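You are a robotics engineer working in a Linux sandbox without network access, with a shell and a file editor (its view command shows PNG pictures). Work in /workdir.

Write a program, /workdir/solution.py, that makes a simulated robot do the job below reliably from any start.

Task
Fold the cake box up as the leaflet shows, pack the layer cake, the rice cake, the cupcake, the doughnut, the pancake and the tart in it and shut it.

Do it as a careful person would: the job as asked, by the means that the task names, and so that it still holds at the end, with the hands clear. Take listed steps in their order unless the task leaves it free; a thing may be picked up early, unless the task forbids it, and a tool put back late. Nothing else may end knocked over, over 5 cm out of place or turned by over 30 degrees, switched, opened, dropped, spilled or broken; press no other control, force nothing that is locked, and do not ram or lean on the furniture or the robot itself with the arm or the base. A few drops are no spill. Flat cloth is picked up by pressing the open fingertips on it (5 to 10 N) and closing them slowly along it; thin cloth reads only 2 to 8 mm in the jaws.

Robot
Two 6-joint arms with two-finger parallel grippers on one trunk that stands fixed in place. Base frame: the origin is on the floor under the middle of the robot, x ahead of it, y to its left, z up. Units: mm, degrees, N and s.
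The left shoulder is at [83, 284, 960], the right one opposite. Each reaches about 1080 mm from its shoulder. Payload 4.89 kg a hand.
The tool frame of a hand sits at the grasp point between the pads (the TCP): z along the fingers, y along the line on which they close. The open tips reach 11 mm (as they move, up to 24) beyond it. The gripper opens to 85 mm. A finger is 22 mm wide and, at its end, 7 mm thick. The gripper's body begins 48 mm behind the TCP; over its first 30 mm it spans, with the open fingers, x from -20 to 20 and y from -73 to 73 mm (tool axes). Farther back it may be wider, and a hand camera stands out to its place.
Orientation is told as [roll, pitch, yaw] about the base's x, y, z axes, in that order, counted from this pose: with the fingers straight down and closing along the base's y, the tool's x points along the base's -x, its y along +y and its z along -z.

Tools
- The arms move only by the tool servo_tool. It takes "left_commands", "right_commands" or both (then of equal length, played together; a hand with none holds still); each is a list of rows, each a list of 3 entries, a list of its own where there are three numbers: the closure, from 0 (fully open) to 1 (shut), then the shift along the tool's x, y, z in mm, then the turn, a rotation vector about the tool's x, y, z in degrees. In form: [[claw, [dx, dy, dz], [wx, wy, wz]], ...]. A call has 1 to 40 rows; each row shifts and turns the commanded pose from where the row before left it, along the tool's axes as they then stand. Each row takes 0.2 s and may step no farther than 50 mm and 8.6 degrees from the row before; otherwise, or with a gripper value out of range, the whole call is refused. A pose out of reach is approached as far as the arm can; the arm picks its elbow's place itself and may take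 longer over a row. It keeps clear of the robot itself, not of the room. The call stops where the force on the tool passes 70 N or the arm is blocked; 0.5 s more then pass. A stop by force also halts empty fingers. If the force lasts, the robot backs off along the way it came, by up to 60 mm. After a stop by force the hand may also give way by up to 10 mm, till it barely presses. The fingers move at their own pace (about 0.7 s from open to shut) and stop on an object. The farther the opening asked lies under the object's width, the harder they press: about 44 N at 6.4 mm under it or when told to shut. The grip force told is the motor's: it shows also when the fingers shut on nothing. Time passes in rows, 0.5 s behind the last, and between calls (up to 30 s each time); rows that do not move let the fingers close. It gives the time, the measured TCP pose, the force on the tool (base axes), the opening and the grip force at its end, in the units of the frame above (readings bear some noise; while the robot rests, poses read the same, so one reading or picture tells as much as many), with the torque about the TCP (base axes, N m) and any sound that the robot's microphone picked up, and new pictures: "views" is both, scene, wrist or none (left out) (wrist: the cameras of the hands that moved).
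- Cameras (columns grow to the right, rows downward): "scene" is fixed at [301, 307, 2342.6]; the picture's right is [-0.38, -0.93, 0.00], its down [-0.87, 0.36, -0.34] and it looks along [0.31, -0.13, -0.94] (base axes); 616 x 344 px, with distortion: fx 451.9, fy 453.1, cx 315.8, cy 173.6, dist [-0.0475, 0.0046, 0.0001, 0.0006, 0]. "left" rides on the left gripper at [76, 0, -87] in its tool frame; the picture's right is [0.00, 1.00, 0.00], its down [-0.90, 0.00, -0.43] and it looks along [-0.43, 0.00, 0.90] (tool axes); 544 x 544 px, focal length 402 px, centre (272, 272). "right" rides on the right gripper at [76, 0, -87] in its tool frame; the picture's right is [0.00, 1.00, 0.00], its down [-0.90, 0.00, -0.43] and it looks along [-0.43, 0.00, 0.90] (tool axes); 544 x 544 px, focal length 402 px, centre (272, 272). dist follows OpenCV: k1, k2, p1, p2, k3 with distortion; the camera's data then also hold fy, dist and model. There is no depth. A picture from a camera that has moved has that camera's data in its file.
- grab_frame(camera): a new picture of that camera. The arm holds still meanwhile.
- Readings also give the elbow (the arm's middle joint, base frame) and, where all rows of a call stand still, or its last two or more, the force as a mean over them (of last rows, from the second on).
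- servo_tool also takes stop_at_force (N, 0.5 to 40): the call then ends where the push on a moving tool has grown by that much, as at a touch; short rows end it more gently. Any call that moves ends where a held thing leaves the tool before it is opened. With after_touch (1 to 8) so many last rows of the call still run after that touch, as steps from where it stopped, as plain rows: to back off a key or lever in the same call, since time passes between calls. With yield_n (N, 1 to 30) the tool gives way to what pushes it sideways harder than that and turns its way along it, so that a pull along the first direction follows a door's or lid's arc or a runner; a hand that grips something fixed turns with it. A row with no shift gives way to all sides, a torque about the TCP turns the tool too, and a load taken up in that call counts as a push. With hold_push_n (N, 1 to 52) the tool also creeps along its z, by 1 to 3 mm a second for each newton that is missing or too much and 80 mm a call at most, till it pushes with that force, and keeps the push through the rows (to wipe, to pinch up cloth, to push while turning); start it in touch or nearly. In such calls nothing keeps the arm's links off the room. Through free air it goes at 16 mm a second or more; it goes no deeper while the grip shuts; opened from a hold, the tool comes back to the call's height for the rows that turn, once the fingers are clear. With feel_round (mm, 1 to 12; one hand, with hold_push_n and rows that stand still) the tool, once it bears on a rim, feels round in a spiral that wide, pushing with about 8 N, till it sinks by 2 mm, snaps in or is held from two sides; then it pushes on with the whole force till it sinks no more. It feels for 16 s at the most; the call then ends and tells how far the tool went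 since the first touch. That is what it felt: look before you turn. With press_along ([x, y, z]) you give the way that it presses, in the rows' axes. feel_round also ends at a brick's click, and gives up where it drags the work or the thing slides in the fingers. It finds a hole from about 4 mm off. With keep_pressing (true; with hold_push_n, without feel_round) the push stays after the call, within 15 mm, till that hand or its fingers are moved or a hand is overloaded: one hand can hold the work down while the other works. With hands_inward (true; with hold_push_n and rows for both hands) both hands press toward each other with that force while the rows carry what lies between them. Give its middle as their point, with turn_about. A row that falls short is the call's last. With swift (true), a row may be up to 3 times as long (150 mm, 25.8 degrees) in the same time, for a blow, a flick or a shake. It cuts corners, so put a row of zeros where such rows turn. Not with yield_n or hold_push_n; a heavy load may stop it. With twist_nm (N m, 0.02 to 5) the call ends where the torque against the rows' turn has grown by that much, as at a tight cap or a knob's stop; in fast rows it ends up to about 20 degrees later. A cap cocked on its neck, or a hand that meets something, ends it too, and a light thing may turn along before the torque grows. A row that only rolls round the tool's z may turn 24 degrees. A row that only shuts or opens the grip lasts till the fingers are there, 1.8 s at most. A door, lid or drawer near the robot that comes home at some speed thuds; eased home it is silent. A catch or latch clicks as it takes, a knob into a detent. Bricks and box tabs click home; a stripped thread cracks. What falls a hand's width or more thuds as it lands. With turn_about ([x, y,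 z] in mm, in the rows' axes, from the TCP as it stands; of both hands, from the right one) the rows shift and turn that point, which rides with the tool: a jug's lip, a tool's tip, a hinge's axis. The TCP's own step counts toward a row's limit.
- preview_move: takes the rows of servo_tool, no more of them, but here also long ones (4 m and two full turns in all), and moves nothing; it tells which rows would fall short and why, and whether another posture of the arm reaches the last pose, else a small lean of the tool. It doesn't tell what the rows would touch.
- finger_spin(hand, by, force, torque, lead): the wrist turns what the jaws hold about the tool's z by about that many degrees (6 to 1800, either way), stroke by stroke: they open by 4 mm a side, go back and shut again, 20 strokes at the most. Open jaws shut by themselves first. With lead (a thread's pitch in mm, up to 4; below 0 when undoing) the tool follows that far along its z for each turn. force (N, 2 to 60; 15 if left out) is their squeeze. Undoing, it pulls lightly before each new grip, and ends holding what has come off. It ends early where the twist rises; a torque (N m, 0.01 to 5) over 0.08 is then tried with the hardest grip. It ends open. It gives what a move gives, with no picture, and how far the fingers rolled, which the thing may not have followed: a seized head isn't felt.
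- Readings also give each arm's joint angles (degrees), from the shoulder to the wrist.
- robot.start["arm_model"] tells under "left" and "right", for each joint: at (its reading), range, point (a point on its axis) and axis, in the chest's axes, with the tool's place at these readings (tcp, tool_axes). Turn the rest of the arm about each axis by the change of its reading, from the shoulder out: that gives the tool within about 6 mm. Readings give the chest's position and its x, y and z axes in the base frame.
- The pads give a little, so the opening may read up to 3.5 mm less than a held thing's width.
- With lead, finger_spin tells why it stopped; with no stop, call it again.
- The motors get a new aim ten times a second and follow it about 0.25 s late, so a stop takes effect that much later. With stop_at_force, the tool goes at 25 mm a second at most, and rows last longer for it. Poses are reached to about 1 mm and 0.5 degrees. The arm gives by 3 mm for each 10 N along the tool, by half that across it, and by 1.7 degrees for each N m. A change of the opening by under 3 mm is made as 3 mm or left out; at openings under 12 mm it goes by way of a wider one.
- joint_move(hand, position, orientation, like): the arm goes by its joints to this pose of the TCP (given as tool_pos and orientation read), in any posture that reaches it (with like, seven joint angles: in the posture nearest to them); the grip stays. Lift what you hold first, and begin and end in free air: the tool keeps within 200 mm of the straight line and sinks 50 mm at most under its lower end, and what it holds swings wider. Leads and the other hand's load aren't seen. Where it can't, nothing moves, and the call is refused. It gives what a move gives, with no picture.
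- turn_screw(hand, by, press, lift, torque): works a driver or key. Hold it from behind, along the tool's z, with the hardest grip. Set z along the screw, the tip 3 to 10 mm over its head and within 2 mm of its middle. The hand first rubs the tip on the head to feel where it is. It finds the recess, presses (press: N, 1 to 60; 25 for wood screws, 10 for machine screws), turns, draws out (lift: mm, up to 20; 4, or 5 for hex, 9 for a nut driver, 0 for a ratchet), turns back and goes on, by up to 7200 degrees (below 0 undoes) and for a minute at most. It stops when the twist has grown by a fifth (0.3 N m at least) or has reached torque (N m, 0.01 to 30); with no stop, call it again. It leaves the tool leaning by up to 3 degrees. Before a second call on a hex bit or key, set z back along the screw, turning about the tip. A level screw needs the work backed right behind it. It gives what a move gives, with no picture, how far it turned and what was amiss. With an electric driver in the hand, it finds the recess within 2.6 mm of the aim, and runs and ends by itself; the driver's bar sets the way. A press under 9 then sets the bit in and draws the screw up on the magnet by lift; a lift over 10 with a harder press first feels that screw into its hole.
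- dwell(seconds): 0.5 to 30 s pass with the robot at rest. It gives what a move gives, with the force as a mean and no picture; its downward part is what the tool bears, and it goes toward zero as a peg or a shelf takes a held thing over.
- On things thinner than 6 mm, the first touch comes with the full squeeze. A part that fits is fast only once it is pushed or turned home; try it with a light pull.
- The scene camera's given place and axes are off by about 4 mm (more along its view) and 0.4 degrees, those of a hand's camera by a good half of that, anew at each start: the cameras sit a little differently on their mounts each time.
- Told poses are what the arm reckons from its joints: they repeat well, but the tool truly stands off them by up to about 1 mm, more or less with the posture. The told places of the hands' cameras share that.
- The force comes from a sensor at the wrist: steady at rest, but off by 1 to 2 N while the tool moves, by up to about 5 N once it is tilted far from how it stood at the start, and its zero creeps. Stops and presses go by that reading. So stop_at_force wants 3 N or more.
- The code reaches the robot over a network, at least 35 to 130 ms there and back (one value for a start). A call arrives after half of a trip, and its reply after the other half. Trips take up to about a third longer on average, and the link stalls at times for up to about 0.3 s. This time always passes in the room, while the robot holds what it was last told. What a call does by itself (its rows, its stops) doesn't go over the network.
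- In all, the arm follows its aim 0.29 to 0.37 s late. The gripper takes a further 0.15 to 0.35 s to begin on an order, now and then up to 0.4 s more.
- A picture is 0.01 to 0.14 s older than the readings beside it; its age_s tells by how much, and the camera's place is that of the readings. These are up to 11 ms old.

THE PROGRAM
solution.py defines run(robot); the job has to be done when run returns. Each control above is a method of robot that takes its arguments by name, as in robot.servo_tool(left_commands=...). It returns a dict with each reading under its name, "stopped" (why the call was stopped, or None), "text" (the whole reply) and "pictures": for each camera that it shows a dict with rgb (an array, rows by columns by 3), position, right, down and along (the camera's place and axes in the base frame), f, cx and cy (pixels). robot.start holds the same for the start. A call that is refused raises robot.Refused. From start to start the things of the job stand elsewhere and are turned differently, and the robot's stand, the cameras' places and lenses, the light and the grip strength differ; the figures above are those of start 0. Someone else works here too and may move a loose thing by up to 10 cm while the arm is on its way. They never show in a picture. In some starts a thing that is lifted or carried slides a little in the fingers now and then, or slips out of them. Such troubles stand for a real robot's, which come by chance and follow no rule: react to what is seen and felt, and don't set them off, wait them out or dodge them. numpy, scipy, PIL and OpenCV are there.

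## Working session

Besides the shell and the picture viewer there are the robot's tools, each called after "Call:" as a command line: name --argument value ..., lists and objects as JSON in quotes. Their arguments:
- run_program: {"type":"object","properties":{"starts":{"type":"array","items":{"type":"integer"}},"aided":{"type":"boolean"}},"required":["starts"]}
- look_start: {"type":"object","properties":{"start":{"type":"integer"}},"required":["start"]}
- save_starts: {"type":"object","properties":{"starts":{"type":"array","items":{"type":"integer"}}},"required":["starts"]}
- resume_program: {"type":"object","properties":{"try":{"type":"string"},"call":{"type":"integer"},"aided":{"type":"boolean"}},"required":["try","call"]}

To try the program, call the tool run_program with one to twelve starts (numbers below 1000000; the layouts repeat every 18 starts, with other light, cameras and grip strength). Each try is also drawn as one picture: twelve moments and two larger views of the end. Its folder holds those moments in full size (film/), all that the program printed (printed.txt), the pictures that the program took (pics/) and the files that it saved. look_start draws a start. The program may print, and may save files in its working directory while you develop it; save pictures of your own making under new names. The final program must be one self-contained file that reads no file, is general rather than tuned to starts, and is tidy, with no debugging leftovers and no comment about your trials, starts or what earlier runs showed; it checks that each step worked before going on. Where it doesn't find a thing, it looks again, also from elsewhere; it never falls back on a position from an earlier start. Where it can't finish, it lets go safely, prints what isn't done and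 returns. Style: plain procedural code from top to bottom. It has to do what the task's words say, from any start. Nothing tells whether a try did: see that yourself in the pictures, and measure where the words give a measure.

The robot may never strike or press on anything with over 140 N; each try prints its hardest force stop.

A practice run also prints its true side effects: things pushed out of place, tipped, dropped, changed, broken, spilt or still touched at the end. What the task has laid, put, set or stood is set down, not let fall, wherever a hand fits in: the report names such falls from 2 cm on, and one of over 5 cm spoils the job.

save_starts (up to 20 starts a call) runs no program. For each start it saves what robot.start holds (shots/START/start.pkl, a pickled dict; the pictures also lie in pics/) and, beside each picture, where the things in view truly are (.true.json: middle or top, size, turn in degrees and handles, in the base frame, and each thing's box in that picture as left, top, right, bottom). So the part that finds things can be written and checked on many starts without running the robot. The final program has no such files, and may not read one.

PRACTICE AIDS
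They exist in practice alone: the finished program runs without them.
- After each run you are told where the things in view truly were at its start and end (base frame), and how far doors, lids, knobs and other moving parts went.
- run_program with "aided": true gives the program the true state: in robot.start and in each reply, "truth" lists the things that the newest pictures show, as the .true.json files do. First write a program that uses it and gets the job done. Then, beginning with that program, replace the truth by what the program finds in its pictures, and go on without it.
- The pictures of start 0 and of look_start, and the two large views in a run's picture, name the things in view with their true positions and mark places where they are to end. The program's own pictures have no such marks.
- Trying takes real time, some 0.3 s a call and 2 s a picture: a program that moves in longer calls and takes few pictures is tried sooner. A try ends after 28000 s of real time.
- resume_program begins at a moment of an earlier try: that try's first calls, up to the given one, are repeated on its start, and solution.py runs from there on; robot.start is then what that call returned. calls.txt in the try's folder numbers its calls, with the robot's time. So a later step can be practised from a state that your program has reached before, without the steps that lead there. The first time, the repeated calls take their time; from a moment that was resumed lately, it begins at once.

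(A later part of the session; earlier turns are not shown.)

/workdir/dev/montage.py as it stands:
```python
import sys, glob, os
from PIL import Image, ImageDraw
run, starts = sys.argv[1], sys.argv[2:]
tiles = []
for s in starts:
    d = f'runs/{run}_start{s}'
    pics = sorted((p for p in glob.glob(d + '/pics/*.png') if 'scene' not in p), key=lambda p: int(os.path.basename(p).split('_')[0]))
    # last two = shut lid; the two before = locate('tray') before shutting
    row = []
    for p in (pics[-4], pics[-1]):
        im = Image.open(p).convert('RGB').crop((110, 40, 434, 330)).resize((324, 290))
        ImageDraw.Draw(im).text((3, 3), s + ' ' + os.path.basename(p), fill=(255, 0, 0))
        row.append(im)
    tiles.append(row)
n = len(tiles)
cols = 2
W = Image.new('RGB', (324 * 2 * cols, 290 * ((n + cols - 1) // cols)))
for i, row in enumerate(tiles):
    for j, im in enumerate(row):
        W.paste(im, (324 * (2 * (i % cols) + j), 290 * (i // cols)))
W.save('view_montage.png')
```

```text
truly, at the start (base frame, mm): cake box middle [822.0, -41.0, 741.0], turned 7.0 degrees; layer cake middle [873.0, 411.0, 765.0], turned -8.0 degrees; cake box inside top [822.0, -39.0, 743.0], turned 7.0 degrees; rice cake middle [876.0, -476.0, 765.0], turned -12.0 degrees; cupcake middle [899.0, 492.0, 767.0], turned -20.0 degrees; doughnut middle [907.0, -397.0, 760.0], turned -24.0 degrees; pancake middle [925.0, 573.0, 761.0], turned -5.0 degrees; tart middle [938.0, -318.0, 761.0], turned -9.0 degrees; cake box left lid wing middle [686.0, 153.0, 741.0], turned to 0.0 degrees (shut 90.0, open 0.0); cake box lid flap middle [783.0, 259.0, 741.0], turned to 0.0 degrees (shut 90.0, open 0.0); cake box left back ear middle [689.0, 48.0, 741.0], turned to 0.0 degrees (shut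 90.0, open 0.0); cake box lid middle [796.0, 164.0, 741.0], turned to 0.0 degrees (shut 90.0, open 0.0); cake box back wall middle [808.0, 64.0, 741.0], turned to -0.0 degrees (shut 90.0, open 0.0)
truly, at the end (base frame, mm): cake box middle [706.0, -71.0, 741.0], turned 0.0 degrees; layer cake middle [653.0, -104.0, 758.0], turned -91.0 degrees; cake box inside top [706.0, -69.0, 743.0], turned 0.0 degrees; rice cake middle [757.0, -105.0, 758.0], turned -90.0 degrees; cupcake middle [705.0, -99.0, 760.0], turned -21.0 degrees; doughnut middle [653.0, -40.0, 753.0], turned -26.0 degrees; pancake middle [707.0, -33.0, 754.0], turned -90.0 degrees; tart middle [759.0, -42.0, 754.0], turned -16.0 degrees; cake box wall top middle [705.0, -149.0, 789.0], turned to 93.2 degrees (shut 90.0, open 0.0); leaf board middle [907.0, -397.0, 745.0], turned -19.0 degrees; cake box front wall middle [705.0, -153.0, 766.0], turned to 89.4 degrees (shut 90.0, open 0.0); cake box back wall middle [706.0, 12.0, 766.0], turned to 87.5 degrees (shut 90.0, open 0.0); cake box inner wall middle [705.0, -145.0, 766.0], turned to 85.9 degrees (shut 90.0, open 0.0); cake box lid flap middle [705.0, -141.0, 765.0], turned to 85.3 degrees (shut 90.0, open 0.0); cake box left back ear middle [636.0, 8.0, 765.0], turned to 89.4 degrees (shut 90.0, open 0.0); cake box right back ear middle [776.0, 7.0, 766.0], turned to 89.4 degrees (shut 90.0, open 0.0)
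truly, parts that move: cake box left lid wing turns from 90 (shut) to 0 (open) degrees: 0 at the start, 0 to 163.9 on the way, 95.7 at the end; cake box lid flap turns from 90 (shut) to 0 (open) degrees: 0 at the start, 0 to 105.5 on the way, 85.3 at the end; cake box left back ear turns from 90 (shut) to 0 (open) degrees: 0 at the start, -31.4 to 160.5 on the way, 89.4 at the end; cake box lid turns from 90 (shut) to 0 (open) degrees: 0 at the start, -1.3 to 94.4 on the way, 94.4 at the end; cake box back wall turns from 90 (shut) to 0 (open) degrees: -0 at the start, -0 to 90.7 on the way, 87.5 at the end; cake box left front ear turns from 90 (shut) to 0 (open) degrees: -0 at the start, -31.4 to 152.7 on the way, 89.6 at the end; cake box left side turns from 90 (shut) to 0 (open) degrees: 0 at the start, 0 to 147.5 on the way, 90.1 at the end; cake box front wall turns from 90 (shut) to 0 (open) degrees: -0 at the start, -0 to 90.5 on the way, 89.4 at the end
The box is folded, packed and shut.

start 197: the program ran to its end; ended at 848 s after 389 calls; force stops 0; side effects: none; picture: runs/084_start197/film.png
truly, at the start (base frame, mm): cake box middle [831.0, 92.0, 741.0], turned 176.0 degrees; layer cake middle [880.0, 560.0, 765.0], turned 138.0 degrees; cake box inside top [831.0, 90.0, 743.0], turned 176.0 degrees; rice cake middle [865.0, -367.0, 765.0], turned -167.0 degrees; cupcake middle [813.0, 508.0, 767.0], turned 126.0 degrees; doughnut middle [869.0, -452.0, 760.0], turned -179.0 degrees; pancake middle [746.0, 455.0, 761.0], turned 141.0 degrees; tart middle [874.0, -537.0, 761.0], turned -164.0 degrees; cake box right lid wing middle [705.0, -108.0, 741.0], turned to 0.0 degrees (shut 90.0, open 0.0); cake box lid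 flap middle [808.0, -209.0, 741.0], turned to 0.0 degrees (shut 90.0, open 0.0); cake box lid middle [815.0, -114.0, 741.0], turned to 0.0 degrees (shut 90.0, open 0.0); cake box right back ear middle [703.0, -4.0, 741.0], turned to 0.0 degrees (shut 90.0, open 0.0); cake box back wall middle [823.0, -14.0, 741.0], turned to -0.0 degrees (shut 90.0, open 0.0); cake box right front ear middle [719.0, 208.0, 741.0], turned to -0.0 degrees (shut 90.0, open 0.0); leaf board middle [813.0, 508.0, 745.0], turned 131.0 degrees; cake box left lid wing middle [925.0, -125.0, 741.0], turned to 0.0 degrees (shut 90.0, open 0.0)
truly, at the end (base frame, mm): cake box inside top [707.0, 71.0, 743.0], turned 180.0 degrees; leaf board middle [813.0, 508.0, 745.0], turned 131.0 degrees; cake box wall top middle [707.0, 151.0, 789.0], turned to 94.7 degrees (shut 90.0, open 0.0); cake box front wall middle [707.0, 154.0, 766.0], turned to 89.4 degrees (shut 90.0, open 0.0); cake box back wall middle [706.0, -10.0, 766.0], turned to 87.9 degrees (shut 90.0, open 0.0); cake box inner wall middle [707.0, 147.0, 765.0], turned to 84.4 degrees (shut 90.0, open 0.0); cake box right front ear middle [640.0, 151.0, 765.0], turned to 89.6 degrees (shut 90.0, open 0.0); cake box lid flap middle [707.0, 143.0, 763.0], turned to 85.2 degrees (shut 90.0, open 0.0); cake box right back ear middle [637.0, -4.0, 765.0], turned to 93.2 degrees (shut 90.0, open 0.0); leaf board middle [869.0, -452.0, 745.0], turned -174.0 degrees; cake box lid middle [706.0, 66.0, 786.0], turned to 94.5 degrees (shut 90.0, open 0.0); cake box right lid wing middle [616.0, 69.0, 768.0], turned to 95.2 degrees (shut 90.0, open 0.0); cake box right side middle [610.0, 73.0, 766.0], turned to 90.1 degrees (shut 90.0, open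 0.0); cake box left lid wing middle [797.0, 68.0, 768.0], turned to 95.3 degrees (shut 90.0, open 0.0); cake box left side middle [803.0, 72.0, 766.0], turned to 89.8 degrees (shut 90.0, open 0.0)
truly, parts that move: cake box right lid wing turns from 90 (shut) to 0 (open) degrees: 0 at the start, -0.5 to 162.5 on the way, 95.2 at the end; cake box lid flap turns from 90 (shut) to 0 (open) degrees: 0 at the start, 0 to 103.6 on the way, 85.2 at the end; cake box lid turns from 90 (shut) to 0 (open) degrees: 0 at the start, -1.3 to 94.5 on the way, 94.5 at the end; cake box right back ear turns from 90 (shut) to 0 (open) degrees: 0 at the start, -35 to 160.2 on the way, 93.2 at the end; cake box back wall turns from 90 (shut) to 0 (open) degrees: -0 at the start, -0 to 90.8 on the way, 87.9 at the end; cake box right front ear turns from 90 (shut) to 0 (open) degrees: -0 at the start, -35.1 to 156.5 on the way, 89.6 at the end; cake box left lid wing turns from 90 (shut) to 0 (open) degrees: 0 at the start, 0 to 162.7 on the way, 95.3 at the end; cake box right side turns from 90 (shut) to 0 (open) degrees: 0 at the start, -0.7 to 148.3 on the way, 90.1 at the end
The box is folded, packed and shut.

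start 199: the program ran to its end; ended at 818 s after 391 calls; force stops 0; side effects: none; picture: runs/084_start199/film.png
truly, at the start (base frame, mm): cake box middle [784.0, 136.0, 741.0], turned 169.0 degrees; layer cake middle [862.0, 413.0, 765.0], turned 65.0 degrees; cake box inside top [783.0, 134.0, 743.0], turned 169.0 degrees; rice cake middle [798.0, -318.0, 765.0], turned -73.0 degrees; cupcake middle [792.0, 461.0, 767.0], turned 53.0 degrees; doughnut middle [882.0, -307.0, 760.0], turned -85.0 degrees; pancake middle [722.0, 510.0, 761.0], turned 68.0 degrees; tart middle [967.0, -296.0, 761.0], turned -70.0 degrees; cake box right front ear middle [685.0, 264.0, 741.0], turned to -0.0 degrees (shut 90.0, open 0.0); leaf board middle [792.0, 461.0, 745.0], turned 58.0 degrees; cake box inner wall middle [813.0, 293.0, 741.0], turned to 0.0 degrees (shut 90.0, open 0.0); cake box wall top middle [808.0, 267.0, 741.0], turned to -0.0 degrees (shut 90.0, open 0.0); cake box front wall middle [803.0, 240.0, 741.0], turned to -0.0 degrees (shut 90.0, open 0.0); cake box right side middle [665.0, 158.0, 741.0], turned to 0.0 degrees (shut 90.0, open 0.0)
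truly, at the end (base frame, mm): cake box middle [705.0, 79.0, 741.0], turned 179.0 degrees; cake box inside top [705.0, 78.0, 743.0], turned 179.0 degrees; leaf board middle [792.0, 461.0, 745.0], turned 58.0 degrees; cake box wall top middle [706.0, 158.0, 789.0], turned to 94.3 degrees (shut 90.0, open 0.0); leaf board middle [883.0, -307.0, 745.0], turned -80.0 degrees; cake box front wall middle [706.0, 161.0, 766.0], turned to 89.4 degrees (shut 90.0, open 0.0); cake box back wall middle [705.0, -3.0, 766.0], turned to 87.5 degrees (shut 90.0, open 0.0); cake box inner wall middle [706.0, 154.0, 765.0], turned to 84.9 degrees (shut 90.0, open 0.0); cake box right front ear middle [639.0, 158.0, 765.0], turned to 89.6 degrees (shut 90.0, open 0.0); cake box lid flap middle [706.0, 149.0, 765.0], turned to 85.4 degrees (shut 90.0, open 0.0); cake box lid middle [705.0, 72.0, 787.0], turned to 94.3 degrees (shut 90.0, open 0.0); cake box right lid wing middle [615.0, 76.0, 769.0], turned to 94.8 degrees (shut 90.0, open 0.0); cake box right side middle [609.0, 80.0, 766.0], turned to 90.1 degrees (shut 90.0, open 0.0); cake box left lid wing middle [796.0, 74.0, 769.0], turned to 94.9 degrees (shut 90.0, open 0.0); cake box left side middle [802.0, 78.0, 766.0], turned to 89.7 degrees (shut 90.0, open 0.0)
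truly, parts that move: cake box right front ear turns from 90 (shut) to 0 (open) degrees: -0 at the start, -40.6 to 154.3 on the way, 89.6 at the end; cake box inner wall turns from 90 (shut) to 0 (open) degrees: 0 at the start, 0 to 109 on the way, 84.9 at the end; cake box wall top turns from 90 (shut) to 0 (open) degrees: -0 at the start, -0 to 98 on the way, 94.3 at the end; cake box front wall turns from 90 (shut) to 0 (open) degrees: -0 at the start, -0 to 90.5 on the way, 89.4 at the end; cake box right side turns from 90 (shut) to 0 (open) degrees: 0 at the start, -0.1 to 149.6 on the way, 90.1 at the end; cake box lid flap turns from 90 (shut) to 0 (open) degrees: 0 at the start, 0 to 104 on the way, 85.4 at the end; cake box right back ear turns from 90 (shut) to 0 (open) degrees: 0 at the start, -40.6 to 161.2 on the way, 89.4 at the end; cake box right lid wing turns from 90 (shut) to 0 (open) degrees: 0 at the start, -1.1 to 162.9 on the way, 94.8 at the end
The box is folded, packed and shut.

start 201: the program ran to its end; ended at 874 s after 400 calls; force stops 0; side effects: none; picture: runs/084_start201/film.png
truly, at the start (base frame, mm): cake box middle [738.0, -48.0, 741.0], turned 176.0 degrees; layer cake middle [772.0, 440.0, 765.0], turned -129.0 degrees; cake box inside top [738.0, -50.0, 743.0], turned 176.0 degrees; rice cake middle [963.0, -575.0, 765.0], turned 41.0 degrees; cupcake middle [828.0, 376.0, 767.0], turned -141.0 degrees; doughnut middle [918.0, -502.0, 760.0], turned 29.0 degrees; pancake middle [885.0, 312.0, 761.0], turned -126.0 degrees; tart middle [874.0, -430.0, 761.0], turned 44.0 degrees; cake box right front ear middle [625.0, 68.0, 741.0], turned to -0.0 degrees (shut 90.0, open 0.0); cake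 box right side middle [618.0, -39.0, 741.0], turned to 0.0 degrees (shut 90.0, open 0.0); cake box inner wall middle [749.0, 112.0, 741.0], turned to 0.0 degrees (shut 90.0, open 0.0); cake box wall top middle [747.0, 85.0, 741.0], turned to -0.0 degrees (shut 90.0, open 0.0); cake box front wall middle [745.0, 58.0, 741.0], turned to -0.0 degrees (shut 90.0, open 0.0); cake box right back ear middle [611.0, -144.0, 741.0], turned to 0.0 degrees (shut 90.0, open 0.0)
truly, at the end (base frame, mm): cake box middle [707.0, 53.0, 741.0], turned 179.0 degrees; cake box inside top [707.0, 51.0, 743.0], turned 179.0 degrees; leaf board middle [828.0, 376.0, 745.0], turned -136.0 degrees; cake box wall top middle [708.0, 131.0, 789.0], turned to 93.5 degrees (shut 90.0, open 0.0); cake box front wall middle [708.0, 134.0, 766.0], turned to 89.4 degrees (shut 90.0, open 0.0); cake box inner wall middle [708.0, 127.0, 765.0], turned to 85.6 degrees (shut 90.0, open 0.0); cake box back wall middle [706.0, -30.0, 766.0], turned to 87.5 degrees (shut 90.0, open 0.0); cake box right front ear middle [641.0, 132.0, 765.0], turned to 89.6 degrees (shut 90.0, open 0.0); cake box lid flap middle [708.0, 123.0, 765.0], turned to 85.3 degrees (shut 90.0, open 0.0); cake box right back ear middle [636.0, -25.0, 765.0], turned to 89.4 degrees (shut 90.0, open 0.0); cake box lid middle [707.0, 45.0, 787.0], turned to 94.3 degrees (shut 90.0, open 0.0); cake box right lid wing middle [616.0, 49.0, 769.0], turned to 94.7 degrees (shut 90.0, open 0.0); cake box right side middle [610.0, 54.0, 766.0], turned to 90.0 degrees (shut 90.0, open 0.0); leaf board middle [918.0, -502.0, 745.0], turned 34.0 degrees; cake box left lid wing middle [797.0, 46.0, 768.0], turned to 94.2 degrees (shut 90.0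, open 0.0); cake box left side middle [803.0, 51.0, 766.0], turned to 89.7 degrees (shut 90.0, open 0.0)
truly, parts that move: cake box right front ear turns from 90 (shut) to 0 (open) degrees: -0 at the start, -38.2 to 154.7 on the way, 89.6 at the end; cake box right side turns from 90 (shut) to 0 (open) degrees: 0 at the start, -0.5 to 149 on the way, 90 at the end; cake box inner wall turns from 90 (shut) to 0 (open) degrees: 0 at the start, 0 to 109.6 on the way, 85.6 at the end; cake box wall top turns from 90 (shut) to 0 (open) degrees: -0 at the start, -0 to 97.7 on the way, 93.5 at the end; cake box front wall turns from 90 (shut) to 0 (open) degrees: -0 at the start, -0 to 90.5 on the way, 89.4 at the end; cake box right back ear turns from 90 (shut) to 0 (open) degrees: 0 at the start, -38.2 to 159.6 on the way, 89.4 at the end; cake box back wall turns from 90 (shut) to 0 (open) degrees: -0 at the start, -0 to 90.7 on the way, 87.5 at the end; cake box right lid wing turns from 90 (shut) to 0 (open) degrees: 0 at the start, -0.3 to 162.2 on the way, 94.7 at the end
The box is folded, packed and shut.

start 202: the program ran to its end; ended at 884 s after 410 calls; force stops 0; side effects: none; picture: runs/084_start202/film.png
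truly, at the start (base frame, mm): cake box middle [738.0, 53.0, 741.0], turned 171.0 degrees; layer cake middle [756.0, 562.0, 765.0], turned -133.0 degrees; cake box inside top [737.0, 51.0, 743.0], turned 171.0 degrees; rice cake middle [827.0, -518.0, 765.0], turned 7.0 degrees; cupcake middle [807.0, 494.0, 767.0], turned -145.0 degrees; doughnut middle [831.0, -433.0, 760.0], turned -5.0 degrees; pancake middle [858.0, 426.0, 761.0], turned -130.0 degrees; tart middle [834.0, -348.0, 761.0], turned 10.0 degrees; cake box right lid wing middle [596.0, -137.0, 741.0], turned to 0.0 degrees (shut 90.0, open 0.0); cake box right back ear middle [602.0, -33.0, 741.0], turned to 0.0 degrees (shut 90.0, open 0.0); cake box lid middle [705.0, -151.0, 741.0], turned to -0.0 degrees (shut 90.0, open 0.0); cake box lid flap middle [690.0, -246.0, 741.0], turned to 0.0 degrees (shut 90.0, open 0.0); cake box right front ear middle [635.0, 177.0, 741.0], turned to -0.0 degrees (shut 90.0, open 0.0); cake box back wall middle [721.0, -52.0, 741.0], turned to -0.0 degrees (shut 90.0, open 0.0); cake box right side middle [619.0, 71.0, 741.0], turned to 0.0 degrees (shut 90.0, open 0.0); cake box inner wall middle [763.0, 211.0, 741.0], turned to -0.0 degrees (shut 90.0, open 0.0)
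truly, at the end (base frame, mm): cake box middle [707.0, 66.0, 741.0], turned 180.0 degrees; cake box inside top [707.0, 64.0, 743.0], turned 180.0 degrees; leaf board middle [807.0, 494.0, 745.0], turned -140.0 degrees; cake box wall top middle [708.0, 144.0, 789.0], turned to 94.6 degrees (shut 90.0, open 0.0); cake box front wall middle [708.0, 148.0, 766.0], turned to 89.4 degrees (shut 90.0, open 0.0); leaf board middle [831.0, -433.0, 745.0], turned 0.0 degrees; cake box back wall middle [706.0, -17.0, 766.0], turned to 87.5 degrees (shut 90.0, open 0.0); cake box inner wall middle [708.0, 141.0, 765.0], turned to 84.5 degrees (shut 90.0, open 0.0); cake box right front ear middle [640.0, 145.0, 766.0], turned to 89.6 degrees (shut 90.0, open 0.0); cake box lid flap middle [708.0, 136.0, 764.0], turned to 84.9 degrees (shut 90.0, open 0.0); cake box lid middle [707.0, 59.0, 786.0], turned to 94.8 degrees (shut 90.0, open 0.0); cake box right lid wing middle [616.0, 62.0, 768.0], turned to 94.3 degrees (shut 90.0, open 0.0); cake box right side middle [611.0, 67.0, 766.0], turned to 90.0 degrees (shut 90.0, open 0.0); cake box left lid wing middle [798.0, 60.0, 768.0], turned to 93.9 degrees (shut 90.0, open 0.0); cake box left side middle [804.0, 65.0, 766.0], turned to 89.8 degrees (shut 90.0, open 0.0)
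truly, parts that move: cake box right lid wing turns from 90 (shut) to 0 (open) degrees: 0 at the start, -0.1 to 161.7 on the way, 94.3 at the end; cake box right back ear turns from 90 (shut) to 0 (open) degrees: 0 at the start, -34.4 to 161.4 on the way, 89.4 at the end; cake box lid turns from 90 (shut) to 0 (open) degrees: -0 at the start, -1.3 to 94.8 on the way, 94.8 at the end; cake box lid flap turns from 90 (shut) to 0 (open) degrees: 0 at the start, 0 to 105.2 on the way, 84.9 at the end; cake box right front ear turns from 90 (shut) to 0 (open) degrees: -0 at the start, -34.4 to 160.4 on the way, 89.6 at the end; cake box back wall turns from 90 (shut) to 0 (open) degrees: -0 at the start, -0 to 90.7 on the way, 87.5 at the end; cake box right side turns from 90 (shut) to 0 (open) degrees: 0 at the start, 0 to 148.1 on the way, 90 at the end; cake box inner wall turns from 90 (shut) to 0 (open) degrees: -0 at the start, -0 to 106.3 on the way, 84.5 at the end
The box is folded, packed and shut.

start 216: the program ran to its end; ended at 902 s after 416 calls; force stops 0; side effects: none; picture: runs/084_start216/film.png
truly, at the start (base frame, mm): cake box middle [842.0, 8.0, 741.0], turned 17.0 degrees; layer cake middle [879.0, 631.0, 765.0], turned 155.0 degrees; cake box inside top [841.0, 10.0, 743.0], turned 17.0 degrees; rice cake middle [758.0, -331.0, 765.0], turned -52.0 degrees; cupcake middle [831.0, 561.0, 767.0], turned 143.0 degrees; doughnut middle [833.0, -290.0, 760.0], turned -64.0 degrees; pancake middle [782.0, 491.0, 761.0], turned 158.0 degrees; tart middle [908.0, -250.0, 761.0], turned -49.0 degrees; cake box left lid wing middle [674.0, 175.0, 741.0], turned to 0.0 degrees (shut 90.0, open 0.0); cake box lid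 flap middle [751.0, 297.0, 741.0], turned to 0.0 degrees (shut 90.0, open 0.0); cake box lid middle [780.0, 205.0, 741.0], turned to 0.0 degrees (shut 90.0, open 0.0); cake box left back ear middle [695.0, 72.0, 741.0], turned to 0.0 degrees (shut 90.0, open 0.0); cake box back wall middle [810.0, 109.0, 741.0], turned to -0.0 degrees (shut 90.0, open 0.0); cake box right lid wing middle [885.0, 241.0, 741.0], turned to 0.0 degrees (shut 90.0, open 0.0)
truly, at the end (base frame, mm): cake box middle [707.0, -57.0, 741.0], turned 1.0 degrees; layer cake middle [757.0, -88.0, 758.0], turned 91.0 degrees; cake box inside top [707.0, -55.0, 743.0], turned 1.0 degrees; rice cake middle [657.0, -91.0, 758.0], turned -89.0 degrees; cupcake middle [708.0, -85.0, 760.0], turned 135.0 degrees; doughnut middle [652.0, -28.0, 753.0], turned -71.0 degrees; pancake middle [704.0, -18.0, 754.0], turned 92.0 degrees; tart middle [759.0, -25.0, 754.0], turned -57.0 degrees; leaf board middle [833.0, -290.0, 745.0], turned -59.0 degrees; cake box wall top middle [709.0, -135.0, 789.0], turned to 94.1 degrees (shut 90.0, open 0.0); cake box front wall middle [709.0, -139.0, 766.0], turned to 89.4 degrees (shut 90.0, open 0.0); cake box back wall middle [706.0, 26.0, 766.0], turned to 87.5 degrees (shut 90.0, open 0.0); cake box inner wall middle [709.0, -132.0, 765.0], turned to 85.1 degrees (shut 90.0, open 0.0); cake box lid flap middle [709.0, -127.0, 766.0], turned to 85.8 degrees (shut 90.0, open 0.0); cake box left back ear middle [636.0, 20.0, 765.0], turned to 89.4 degrees (shut 90.0, open 0.0); cake box right back ear middle [775.0, 23.0, 766.0], turned to 89.4 degrees (shut 90.0, open 0.0)
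truly, parts that move: cake box left lid wing turns from 90 (shut) to 0 (open) degrees: 0 at the start, 0 to 164 on the way, 95.7 at the end; cake box lid flap turns from 90 (shut) to 0 (open) degrees: 0 at the start, 0 to 105 on the way, 85.8 at the end; cake box lid turns from 90 (shut) to 0 (open) degrees: 0 at the start, -1.3 to 93.9 on the way, 93.9 at the end; cake box left back ear turns from 90 (shut) to 0 (open) degrees: 0 at the start, -38.9 to 160.7 on the way, 89.4 at the end; cake box back wall turns from 90 (shut) to 0 (open) degrees: -0 at the start, -0 to 90.7 on the way, 87.5 at the end; cake box right lid wing turns from 90 (shut) to 0 (open) degrees: 0 at the start, 0 to 162.8 on the way, 95 at the end; cake box left front ear turns from 90 (shut) to 0 (open) degrees: -0 at the start, -39 to 155.1 on the way, 89.6 at the end; cake box left side turns from 90 (shut) to 0 (open) degrees: 0 at the start, 0 to 149.2 on the way, 90 at the end
The box is folded, packed and shut.
```

```bash
cd /workdir; mkdir -p good084; cp dev/p[0-9]_*.py solution.py good084/; python3 dev/montage.py 084 187 189 190 192 193 194 196 197 199 201 202 216; cat dev/packstrip.py; for n in 187 189 190 192 193 194 196 197 199 201 202 216; do echo $n $(ls runs/084_start$n/pics/*.png | wc -l) $(grep -ci "thud" runs/084_start$n/calls.txt) $(grep -ci "left the tool" runs/084_start$n/calls.txt); done; sed -n '300,312p' runs/084_start189/calls.txt | cut -c1-220
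```

```text
import sys, glob, os, json
from PIL import Image, ImageDraw
run, starts = sys.argv[1], sys.argv[2:]
rows=[]
for s in starts:
    d=f'runs/{run}_start{s}'
    pics = sorted((p for p in glob.glob(d + '/pics/*.png') if 'scene' not in p), key=lambda p: int(os.path.basename(p).split('_')[0]))
    idx=[int(os.path.basename(p).split('_')[0]) for p in pics]
    low=[p for p,i in zip(pics,idx) if i>225 and json.load(open(p[:-4]+'.json'))['position'][2]<1060]
    rows.append((s,low))
s=78; cols=max(len(l) for _,l in rows)
W=Image.new('RGB',(s*cols,s*len(rows)))
for r,(n,low) in enumerate(rows):
    print(n,len(low))
    for c,p in enumerate(low):
        im=Image.open(p).convert('RGB').crop((92,60,452,420)).resize((s,s))
        ImageDraw.Draw(im).text((2,2),(n+' ' if c==0 else '')+os.path.basename(p)[:3],fill=(255,255,0))
        W.paste(im,(s*c,s*r))
W.save('view_strip.png')
187 75 0 0
189 75 0 0
190 78 0 0
192 79 0 0
193 79 0 0
194 75 0 0
196 82 0 0
197 77 0 0
199 75 0 0
201 80 0 0
202 77 0 0
216 80 0 0
300 666.5 s grab_frame
301 671.2 s servo_tool
302 672.9 s servo_tool
303 675.7 s servo_tool
304 677.8 s dwell
305 679.7 s servo_tool
306 683.3 s servo_tool
307 684.4 s dwell
308 687.5 s servo_tool
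309 690.3 s servo_tool
310 692.6 s servo_tool
311 694.2 s servo_tool
312 695.8 s servo_tool
```

View /workdir/view_montage.png

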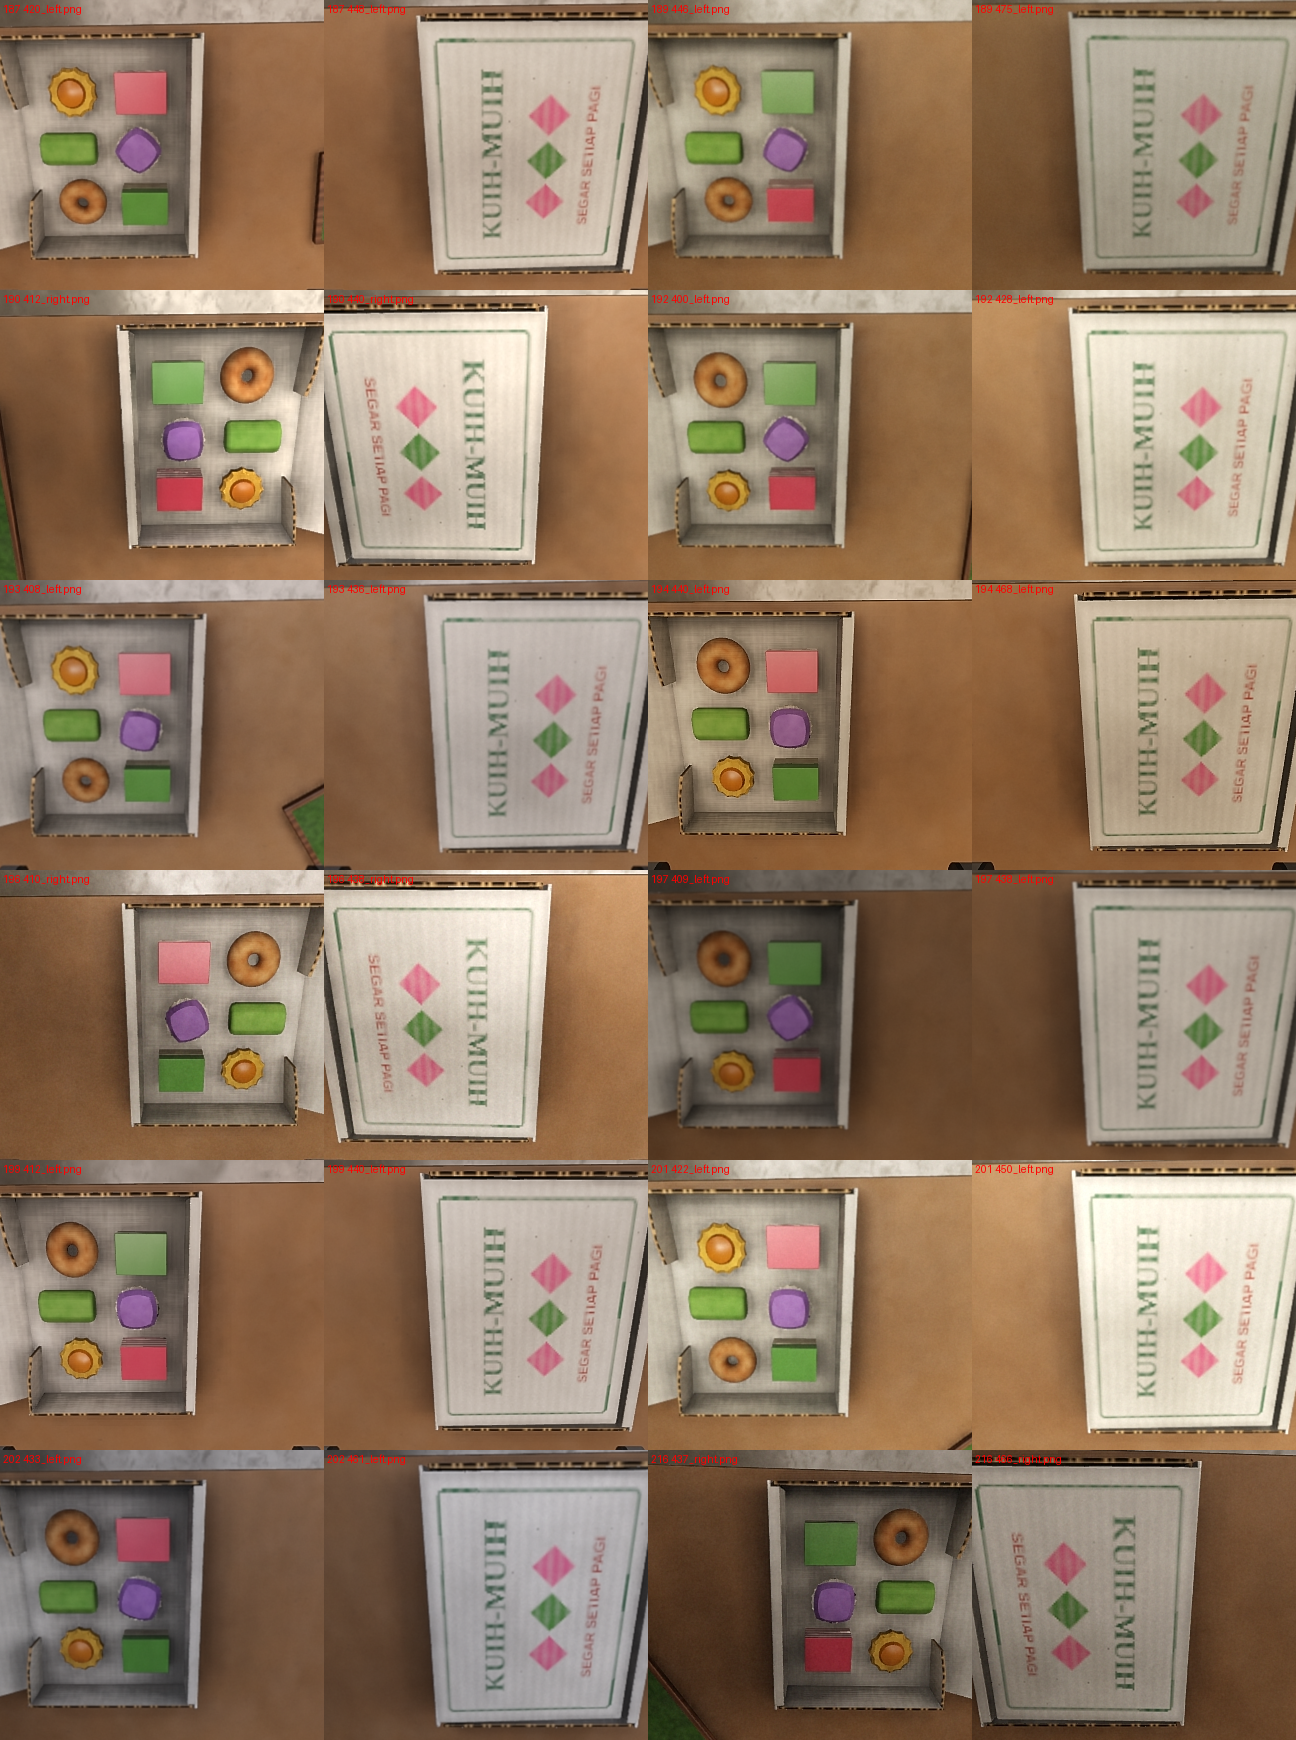

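```bash
cd /workdir; python3 dev/packstrip.py 084 187 189 190 192 193 194 196 197 199 201 202 216; ls runs/084_start189; for n in 187 189 190 192 193 194 196 197 199 201 202 216; do echo $n $(wc -l < runs/084_start$n/printed.txt); done
```

```text
187 18
189 18
190 19
192 20
193 18
194 18
196 21
197 20
199 18
201 19
202 20
216 21
calls.txt
film
film.png
pics
printed.txt
solution.py
187 1
189 1
190 1
192 1
193 1
194 1
196 1
197 1
199 1
201 1
202 1
216 1
```

View /workdir/view_strip.png

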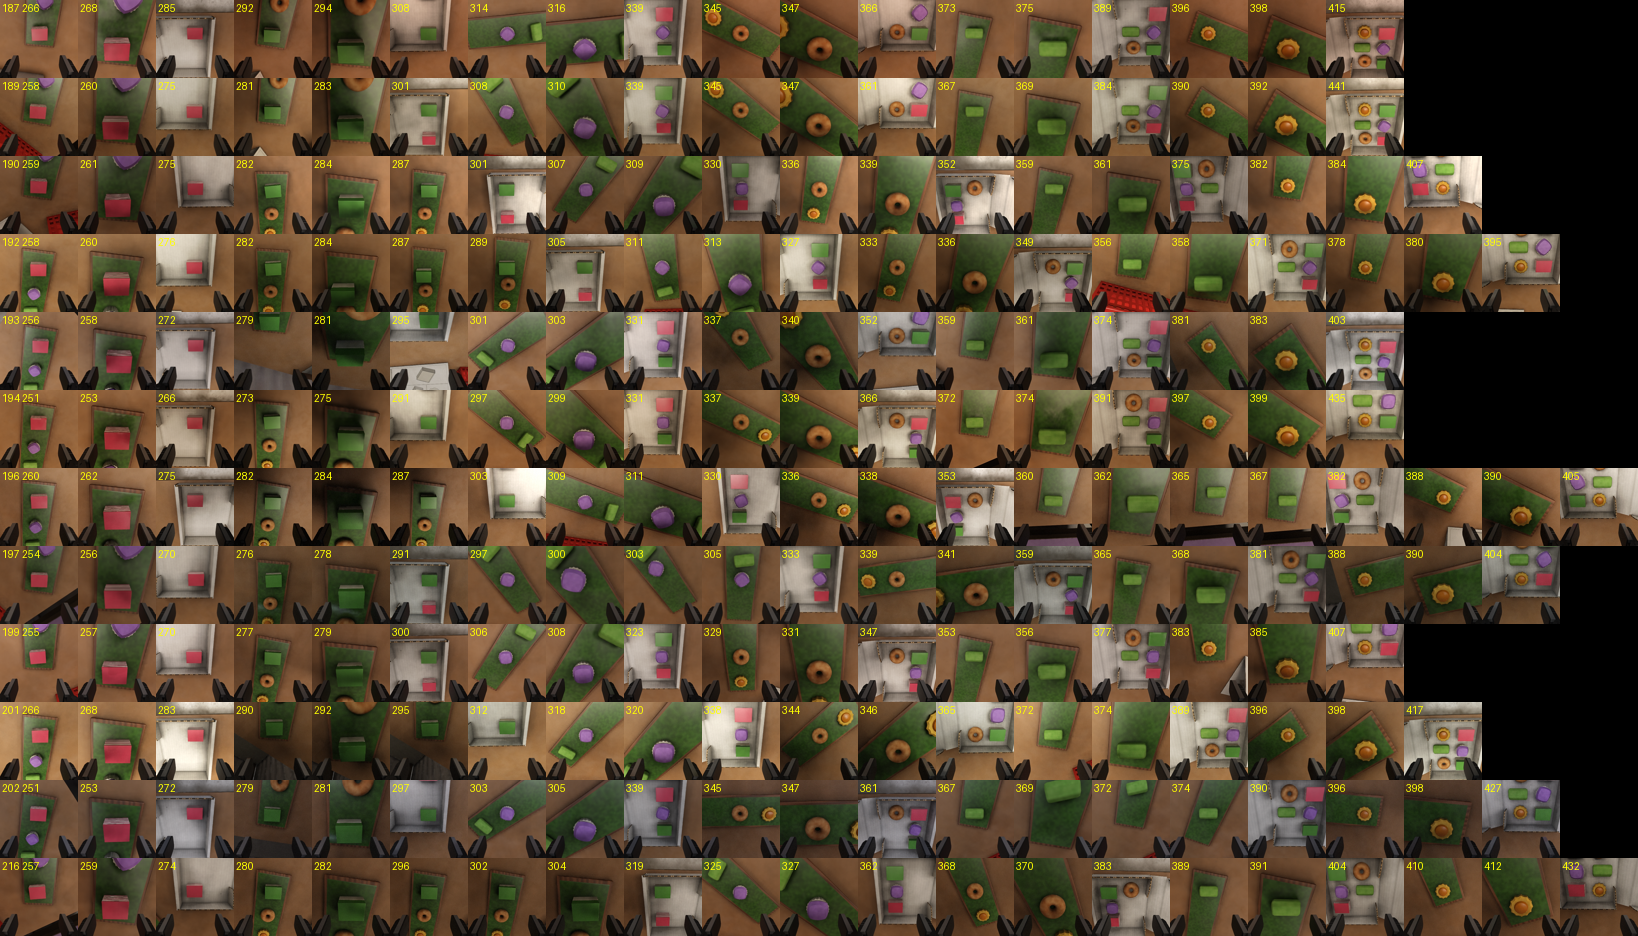

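```bash
cd /workdir; sed -n '255,305p' runs/084_start216/calls.txt | cut -c1-160 | paste - - - ; python3 - <<'E'
from PIL import Image, ImageDraw
import glob
ps=[glob.glob(f'/workdir/runs/084_start216/pics/{i}_*.png') for i in (280,282,296,302,304,319)]
ps=[[q for q in p if 'scene' not in q][0] for p in ps]
W=Image.new('RGB',(420*3,420*2))
for k,p in enumerate(ps):
    im=Image.open(p).convert('RGB').crop((62,40,482,460)); ImageDraw.Draw(im).text((4,4),p.split('/')[-1],fill=(255,255,0)); W.paste(im,(420*(k%3),420*(k//3)))
W.save('/workdir/view_a.png')
E
```

```text
255 603.0 s grab_frame	256 603.1 s grab_frame	257 606.2 s servo_tool
258 608.4 s servo_tool	259 608.5 s grab_frame	260 611.3 s servo_tool
261 611.4 s grab_frame	262 616.6 s servo_tool	263 618.4 s servo_tool
264 621.2 s servo_tool	265 623.3 s dwell	266 624.4 s dwell
267 625.5 s dwell	268 627.2 s servo_tool	269 629.6 s servo_tool
270 632.4 s servo_tool	271 635.1 s servo_tool	272 637.5 s servo_tool
273 639.1 s servo_tool	274 640.6 s servo_tool	275 640.7 s grab_frame
276 642.5 s servo_tool	277 642.6 s grab_frame	278 642.7 s grab_frame
279 645.5 s servo_tool	280 648.7 s servo_tool	281 648.8 s grab_frame
282 651.7 s servo_tool	283 651.8 s grab_frame	284 656.4 s servo_tool
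285 658.1 s servo_tool	286 660.7 s servo_tool	287 662.8 s dwell
288 663.9 s dwell	289 665.0 s dwell	290 666.1 s dwell
291 667.2 s dwell	292 668.3 s dwell	293 669.4 s dwell
294 670.5 s dwell	295 671.6 s dwell	296 672.7 s dwell
297 673.8 s dwell	298 674.9 s dwell	299 676.0 s dwell
300 678.0 s servo_tool	301 680.7 s servo_tool	302 682.8 s dwell
303 683.9 s dwell	304 685.0 s dwell	305 686.1 s dwell
```

View /workdir/view_a.png

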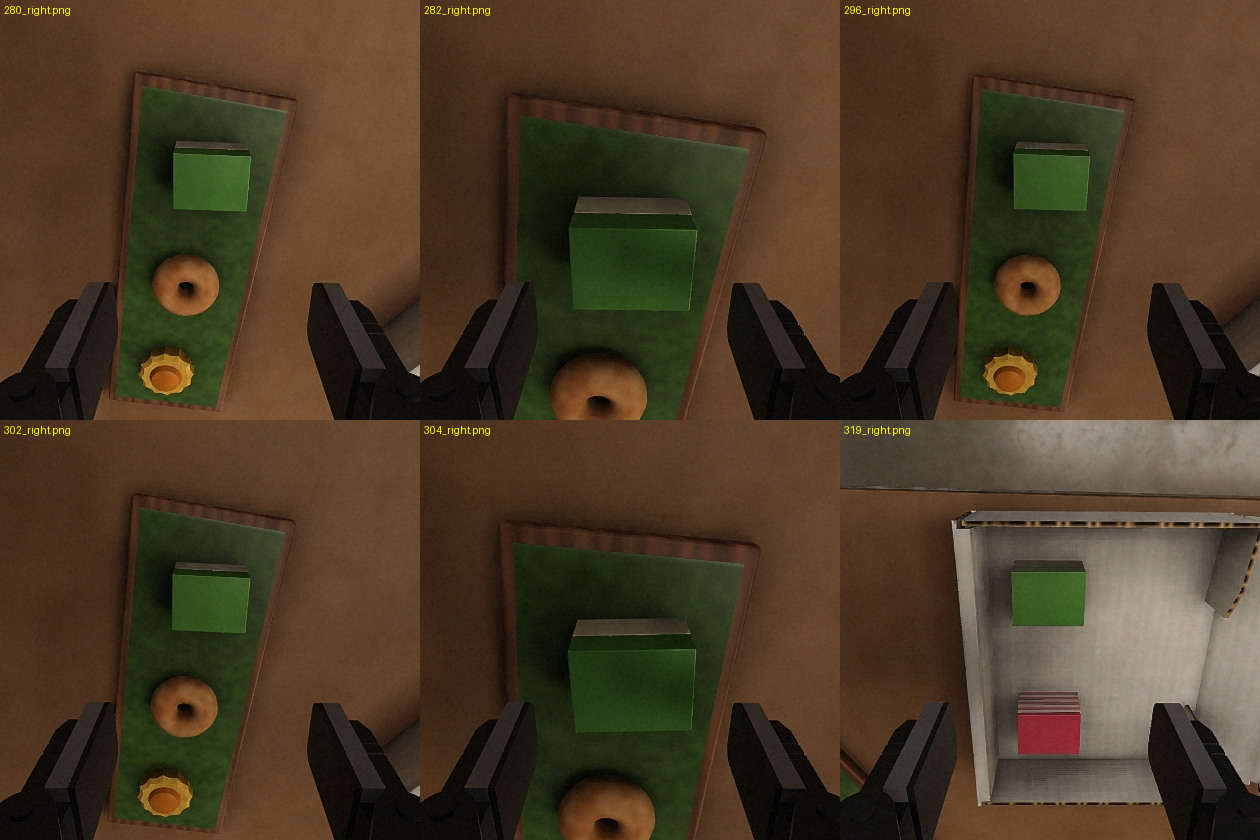

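```bash
cd /workdir; sed -n '281,350p' runs/084_start216/calls.txt | cut -c1-160 | paste - - - -; ls runs/084_start216/pics | grep png | grep -v scene | tr '\n' ' '; echo; for i in 280 282 296 302; do cat runs/084_start216/pics/${i}_right.json | tr -d '\n ' | cut -c1-400; echo; done
```

```text
281 648.8 s grab_frame	282 651.7 s servo_tool	283 651.8 s grab_frame	284 656.4 s servo_tool
285 658.1 s servo_tool	286 660.7 s servo_tool	287 662.8 s dwell	288 663.9 s dwell
289 665.0 s dwell	290 666.1 s dwell	291 667.2 s dwell	292 668.3 s dwell
293 669.4 s dwell	294 670.5 s dwell	295 671.6 s dwell	296 672.7 s dwell
297 673.8 s dwell	298 674.9 s dwell	299 676.0 s dwell	300 678.0 s servo_tool
301 680.7 s servo_tool	302 682.8 s dwell	303 683.9 s dwell	304 685.0 s dwell
305 686.1 s dwell	306 687.2 s dwell	307 688.3 s dwell	308 690.1 s servo_tool
309 691.2 s dwell	310 696.0 s servo_tool	311 698.9 s servo_tool	312 701.8 s servo_tool
313 704.4 s servo_tool	314 705.9 s servo_tool	315 707.5 s servo_tool	316 707.6 s grab_frame
317 710.0 s servo_tool	318 710.1 s grab_frame	319 710.2 s grab_frame	320 711.8 s servo_tool
321 714.0 s servo_tool	322 714.1 s grab_frame	323 716.2 s servo_tool	324 716.3 s grab_frame
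325 721.0 s servo_tool	326 722.7 s servo_tool	327 725.5 s servo_tool	328 727.6 s dwell
329 729.5 s servo_tool	330 732.3 s servo_tool	331 735.5 s servo_tool	332 738.3 s servo_tool
333 740.6 s servo_tool	334 742.2 s servo_tool	335 743.8 s servo_tool	336 743.9 s grab_frame
337 745.6 s servo_tool	338 745.7 s grab_frame	339 745.8 s grab_frame	340 748.1 s servo_tool
341 750.9 s servo_tool	342 751.0 s grab_frame	343 753.7 s servo_tool	344 753.8 s grab_frame
345 758.9 s servo_tool	346 760.7 s servo_tool	347 763.7 s servo_tool	348 765.8 s dwell
349 767.8 s servo_tool	350 772.6 s servo_tool		
000_left.png 000_right.png 002_right.png 003_left.png 007_right.png 008_left.png 011_right.png 012_left.png 014_right.png 015_left.png 023_right.png 024_left.png 027_right.png 028_left.png 037_right.png 038_left.png 041_right.png 042_left.png 047_right.png 097_right.png 098_left.png 103_left.png 120_right.png 121_left.png 125_right.png 165_right.png 166_left.png 170_left.png 191_left.png 196_right.png 197_left.png 201_left.png 240_right.png 241_left.png 246_right.png 247_left.png 249_right.png 250_left.png 253_right.png 254_left.png 257_left.png 259_left.png 274_left.png 276_right.png 277_left.png 280_right.png 282_right.png 296_right.png 298_right.png 299_left.png 302_right.png 304_right.png 319_right.png 321_right.png 322_left.png 325_left.png 327_left.png 362_left.png 364_right.png 365_left.png 368_right.png 370_right.png 383_right.png 385_right.png 386_left.png 389_left.png 391_left.png 404_left.png 406_right.png 407_left.png 410_right.png 412_right.png 432_right.png 434_right.png 435_left.png 437_right.png 438_left.png 464_right.png 466_right.png 
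{"position":[700.5,-380.7,1005.7],"right":[-0.6433,0.7656,0.0018],"down":[0.6896,0.5784,0.4357],"along":[0.3326,0.2816,-0.9],"f":401.7,"cx":272.0,"cy":272.0,"age_s":0.106}

{"position":[699.9,-378.7,908.0],"right":[-0.6281,0.7782,0.0022],"down":[0.7021,0.5655,0.4327],"along":[0.3355,0.2733,-0.9015],"f":401.7,"cx":272.0,"cy":272.0,"age_s":0.076}

{"position":[699.9,-377.1,1009.8],"right":[-0.628,0.7782,-0.0006],"down":[0.7041,0.5685,0.4253],"along":[0.3313,0.2667,-0.905],"f":401.7,"cx":272.0,"cy":272.0,"age_s":0.095}

{"position":[700.4,-379.6,1005.8],"right":[-0.6421,0.7666,0.0045],"down":[0.6931,0.578,0.4308],"along":[0.3276,0.2797,-0.9024],"f":401.7,"cx":272.0,"cy":272.0,"age_s":0.076}
```

```bash
cd /workdir; sed -n '214,262p' runs/084_start216/calls.txt | cut -c1-160 | paste - - - -
```

```text
214 529.4 s servo_tool	215 533.0 s servo_tool	216 533.1 s grab_frame	217 536.5 s servo_tool
218 536.6 s grab_frame	219 541.7 s servo_tool	220 543.5 s servo_tool	221 546.0 s servo_tool
222 548.1 s dwell	223 549.2 s dwell	224 550.3 s dwell	225 552.1 s servo_tool
226 556.9 s servo_tool	227 559.8 s servo_tool	228 562.7 s servo_tool	229 564.9 s servo_tool
230 566.5 s servo_tool	231 568.0 s servo_tool	232 568.2 s grab_frame	233 570.7 s servo_tool
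234 570.9 s grab_frame	235 571.0 s grab_frame	236 572.8 s servo_tool	237 574.9 s servo_tool
238 575.0 s grab_frame	239 577.8 s servo_tool	240 577.9 s grab_frame	241 583.1 s servo_tool
242 584.9 s servo_tool	243 587.6 s servo_tool	244 589.7 s dwell	245 591.5 s servo_tool
246 592.6 s dwell	247 593.7 s dwell	248 594.8 s dwell	249 595.9 s dwell
250 597.0 s dwell	251 598.5 s servo_tool	252 600.4 s servo_tool	253 600.5 s grab_frame
254 602.9 s servo_tool	255 603.0 s grab_frame	256 603.1 s grab_frame	257 606.2 s servo_tool
258 608.4 s servo_tool	259 608.5 s grab_frame	260 611.3 s servo_tool	261 611.4 s grab_frame
262 616.6 s servo_tool			
```

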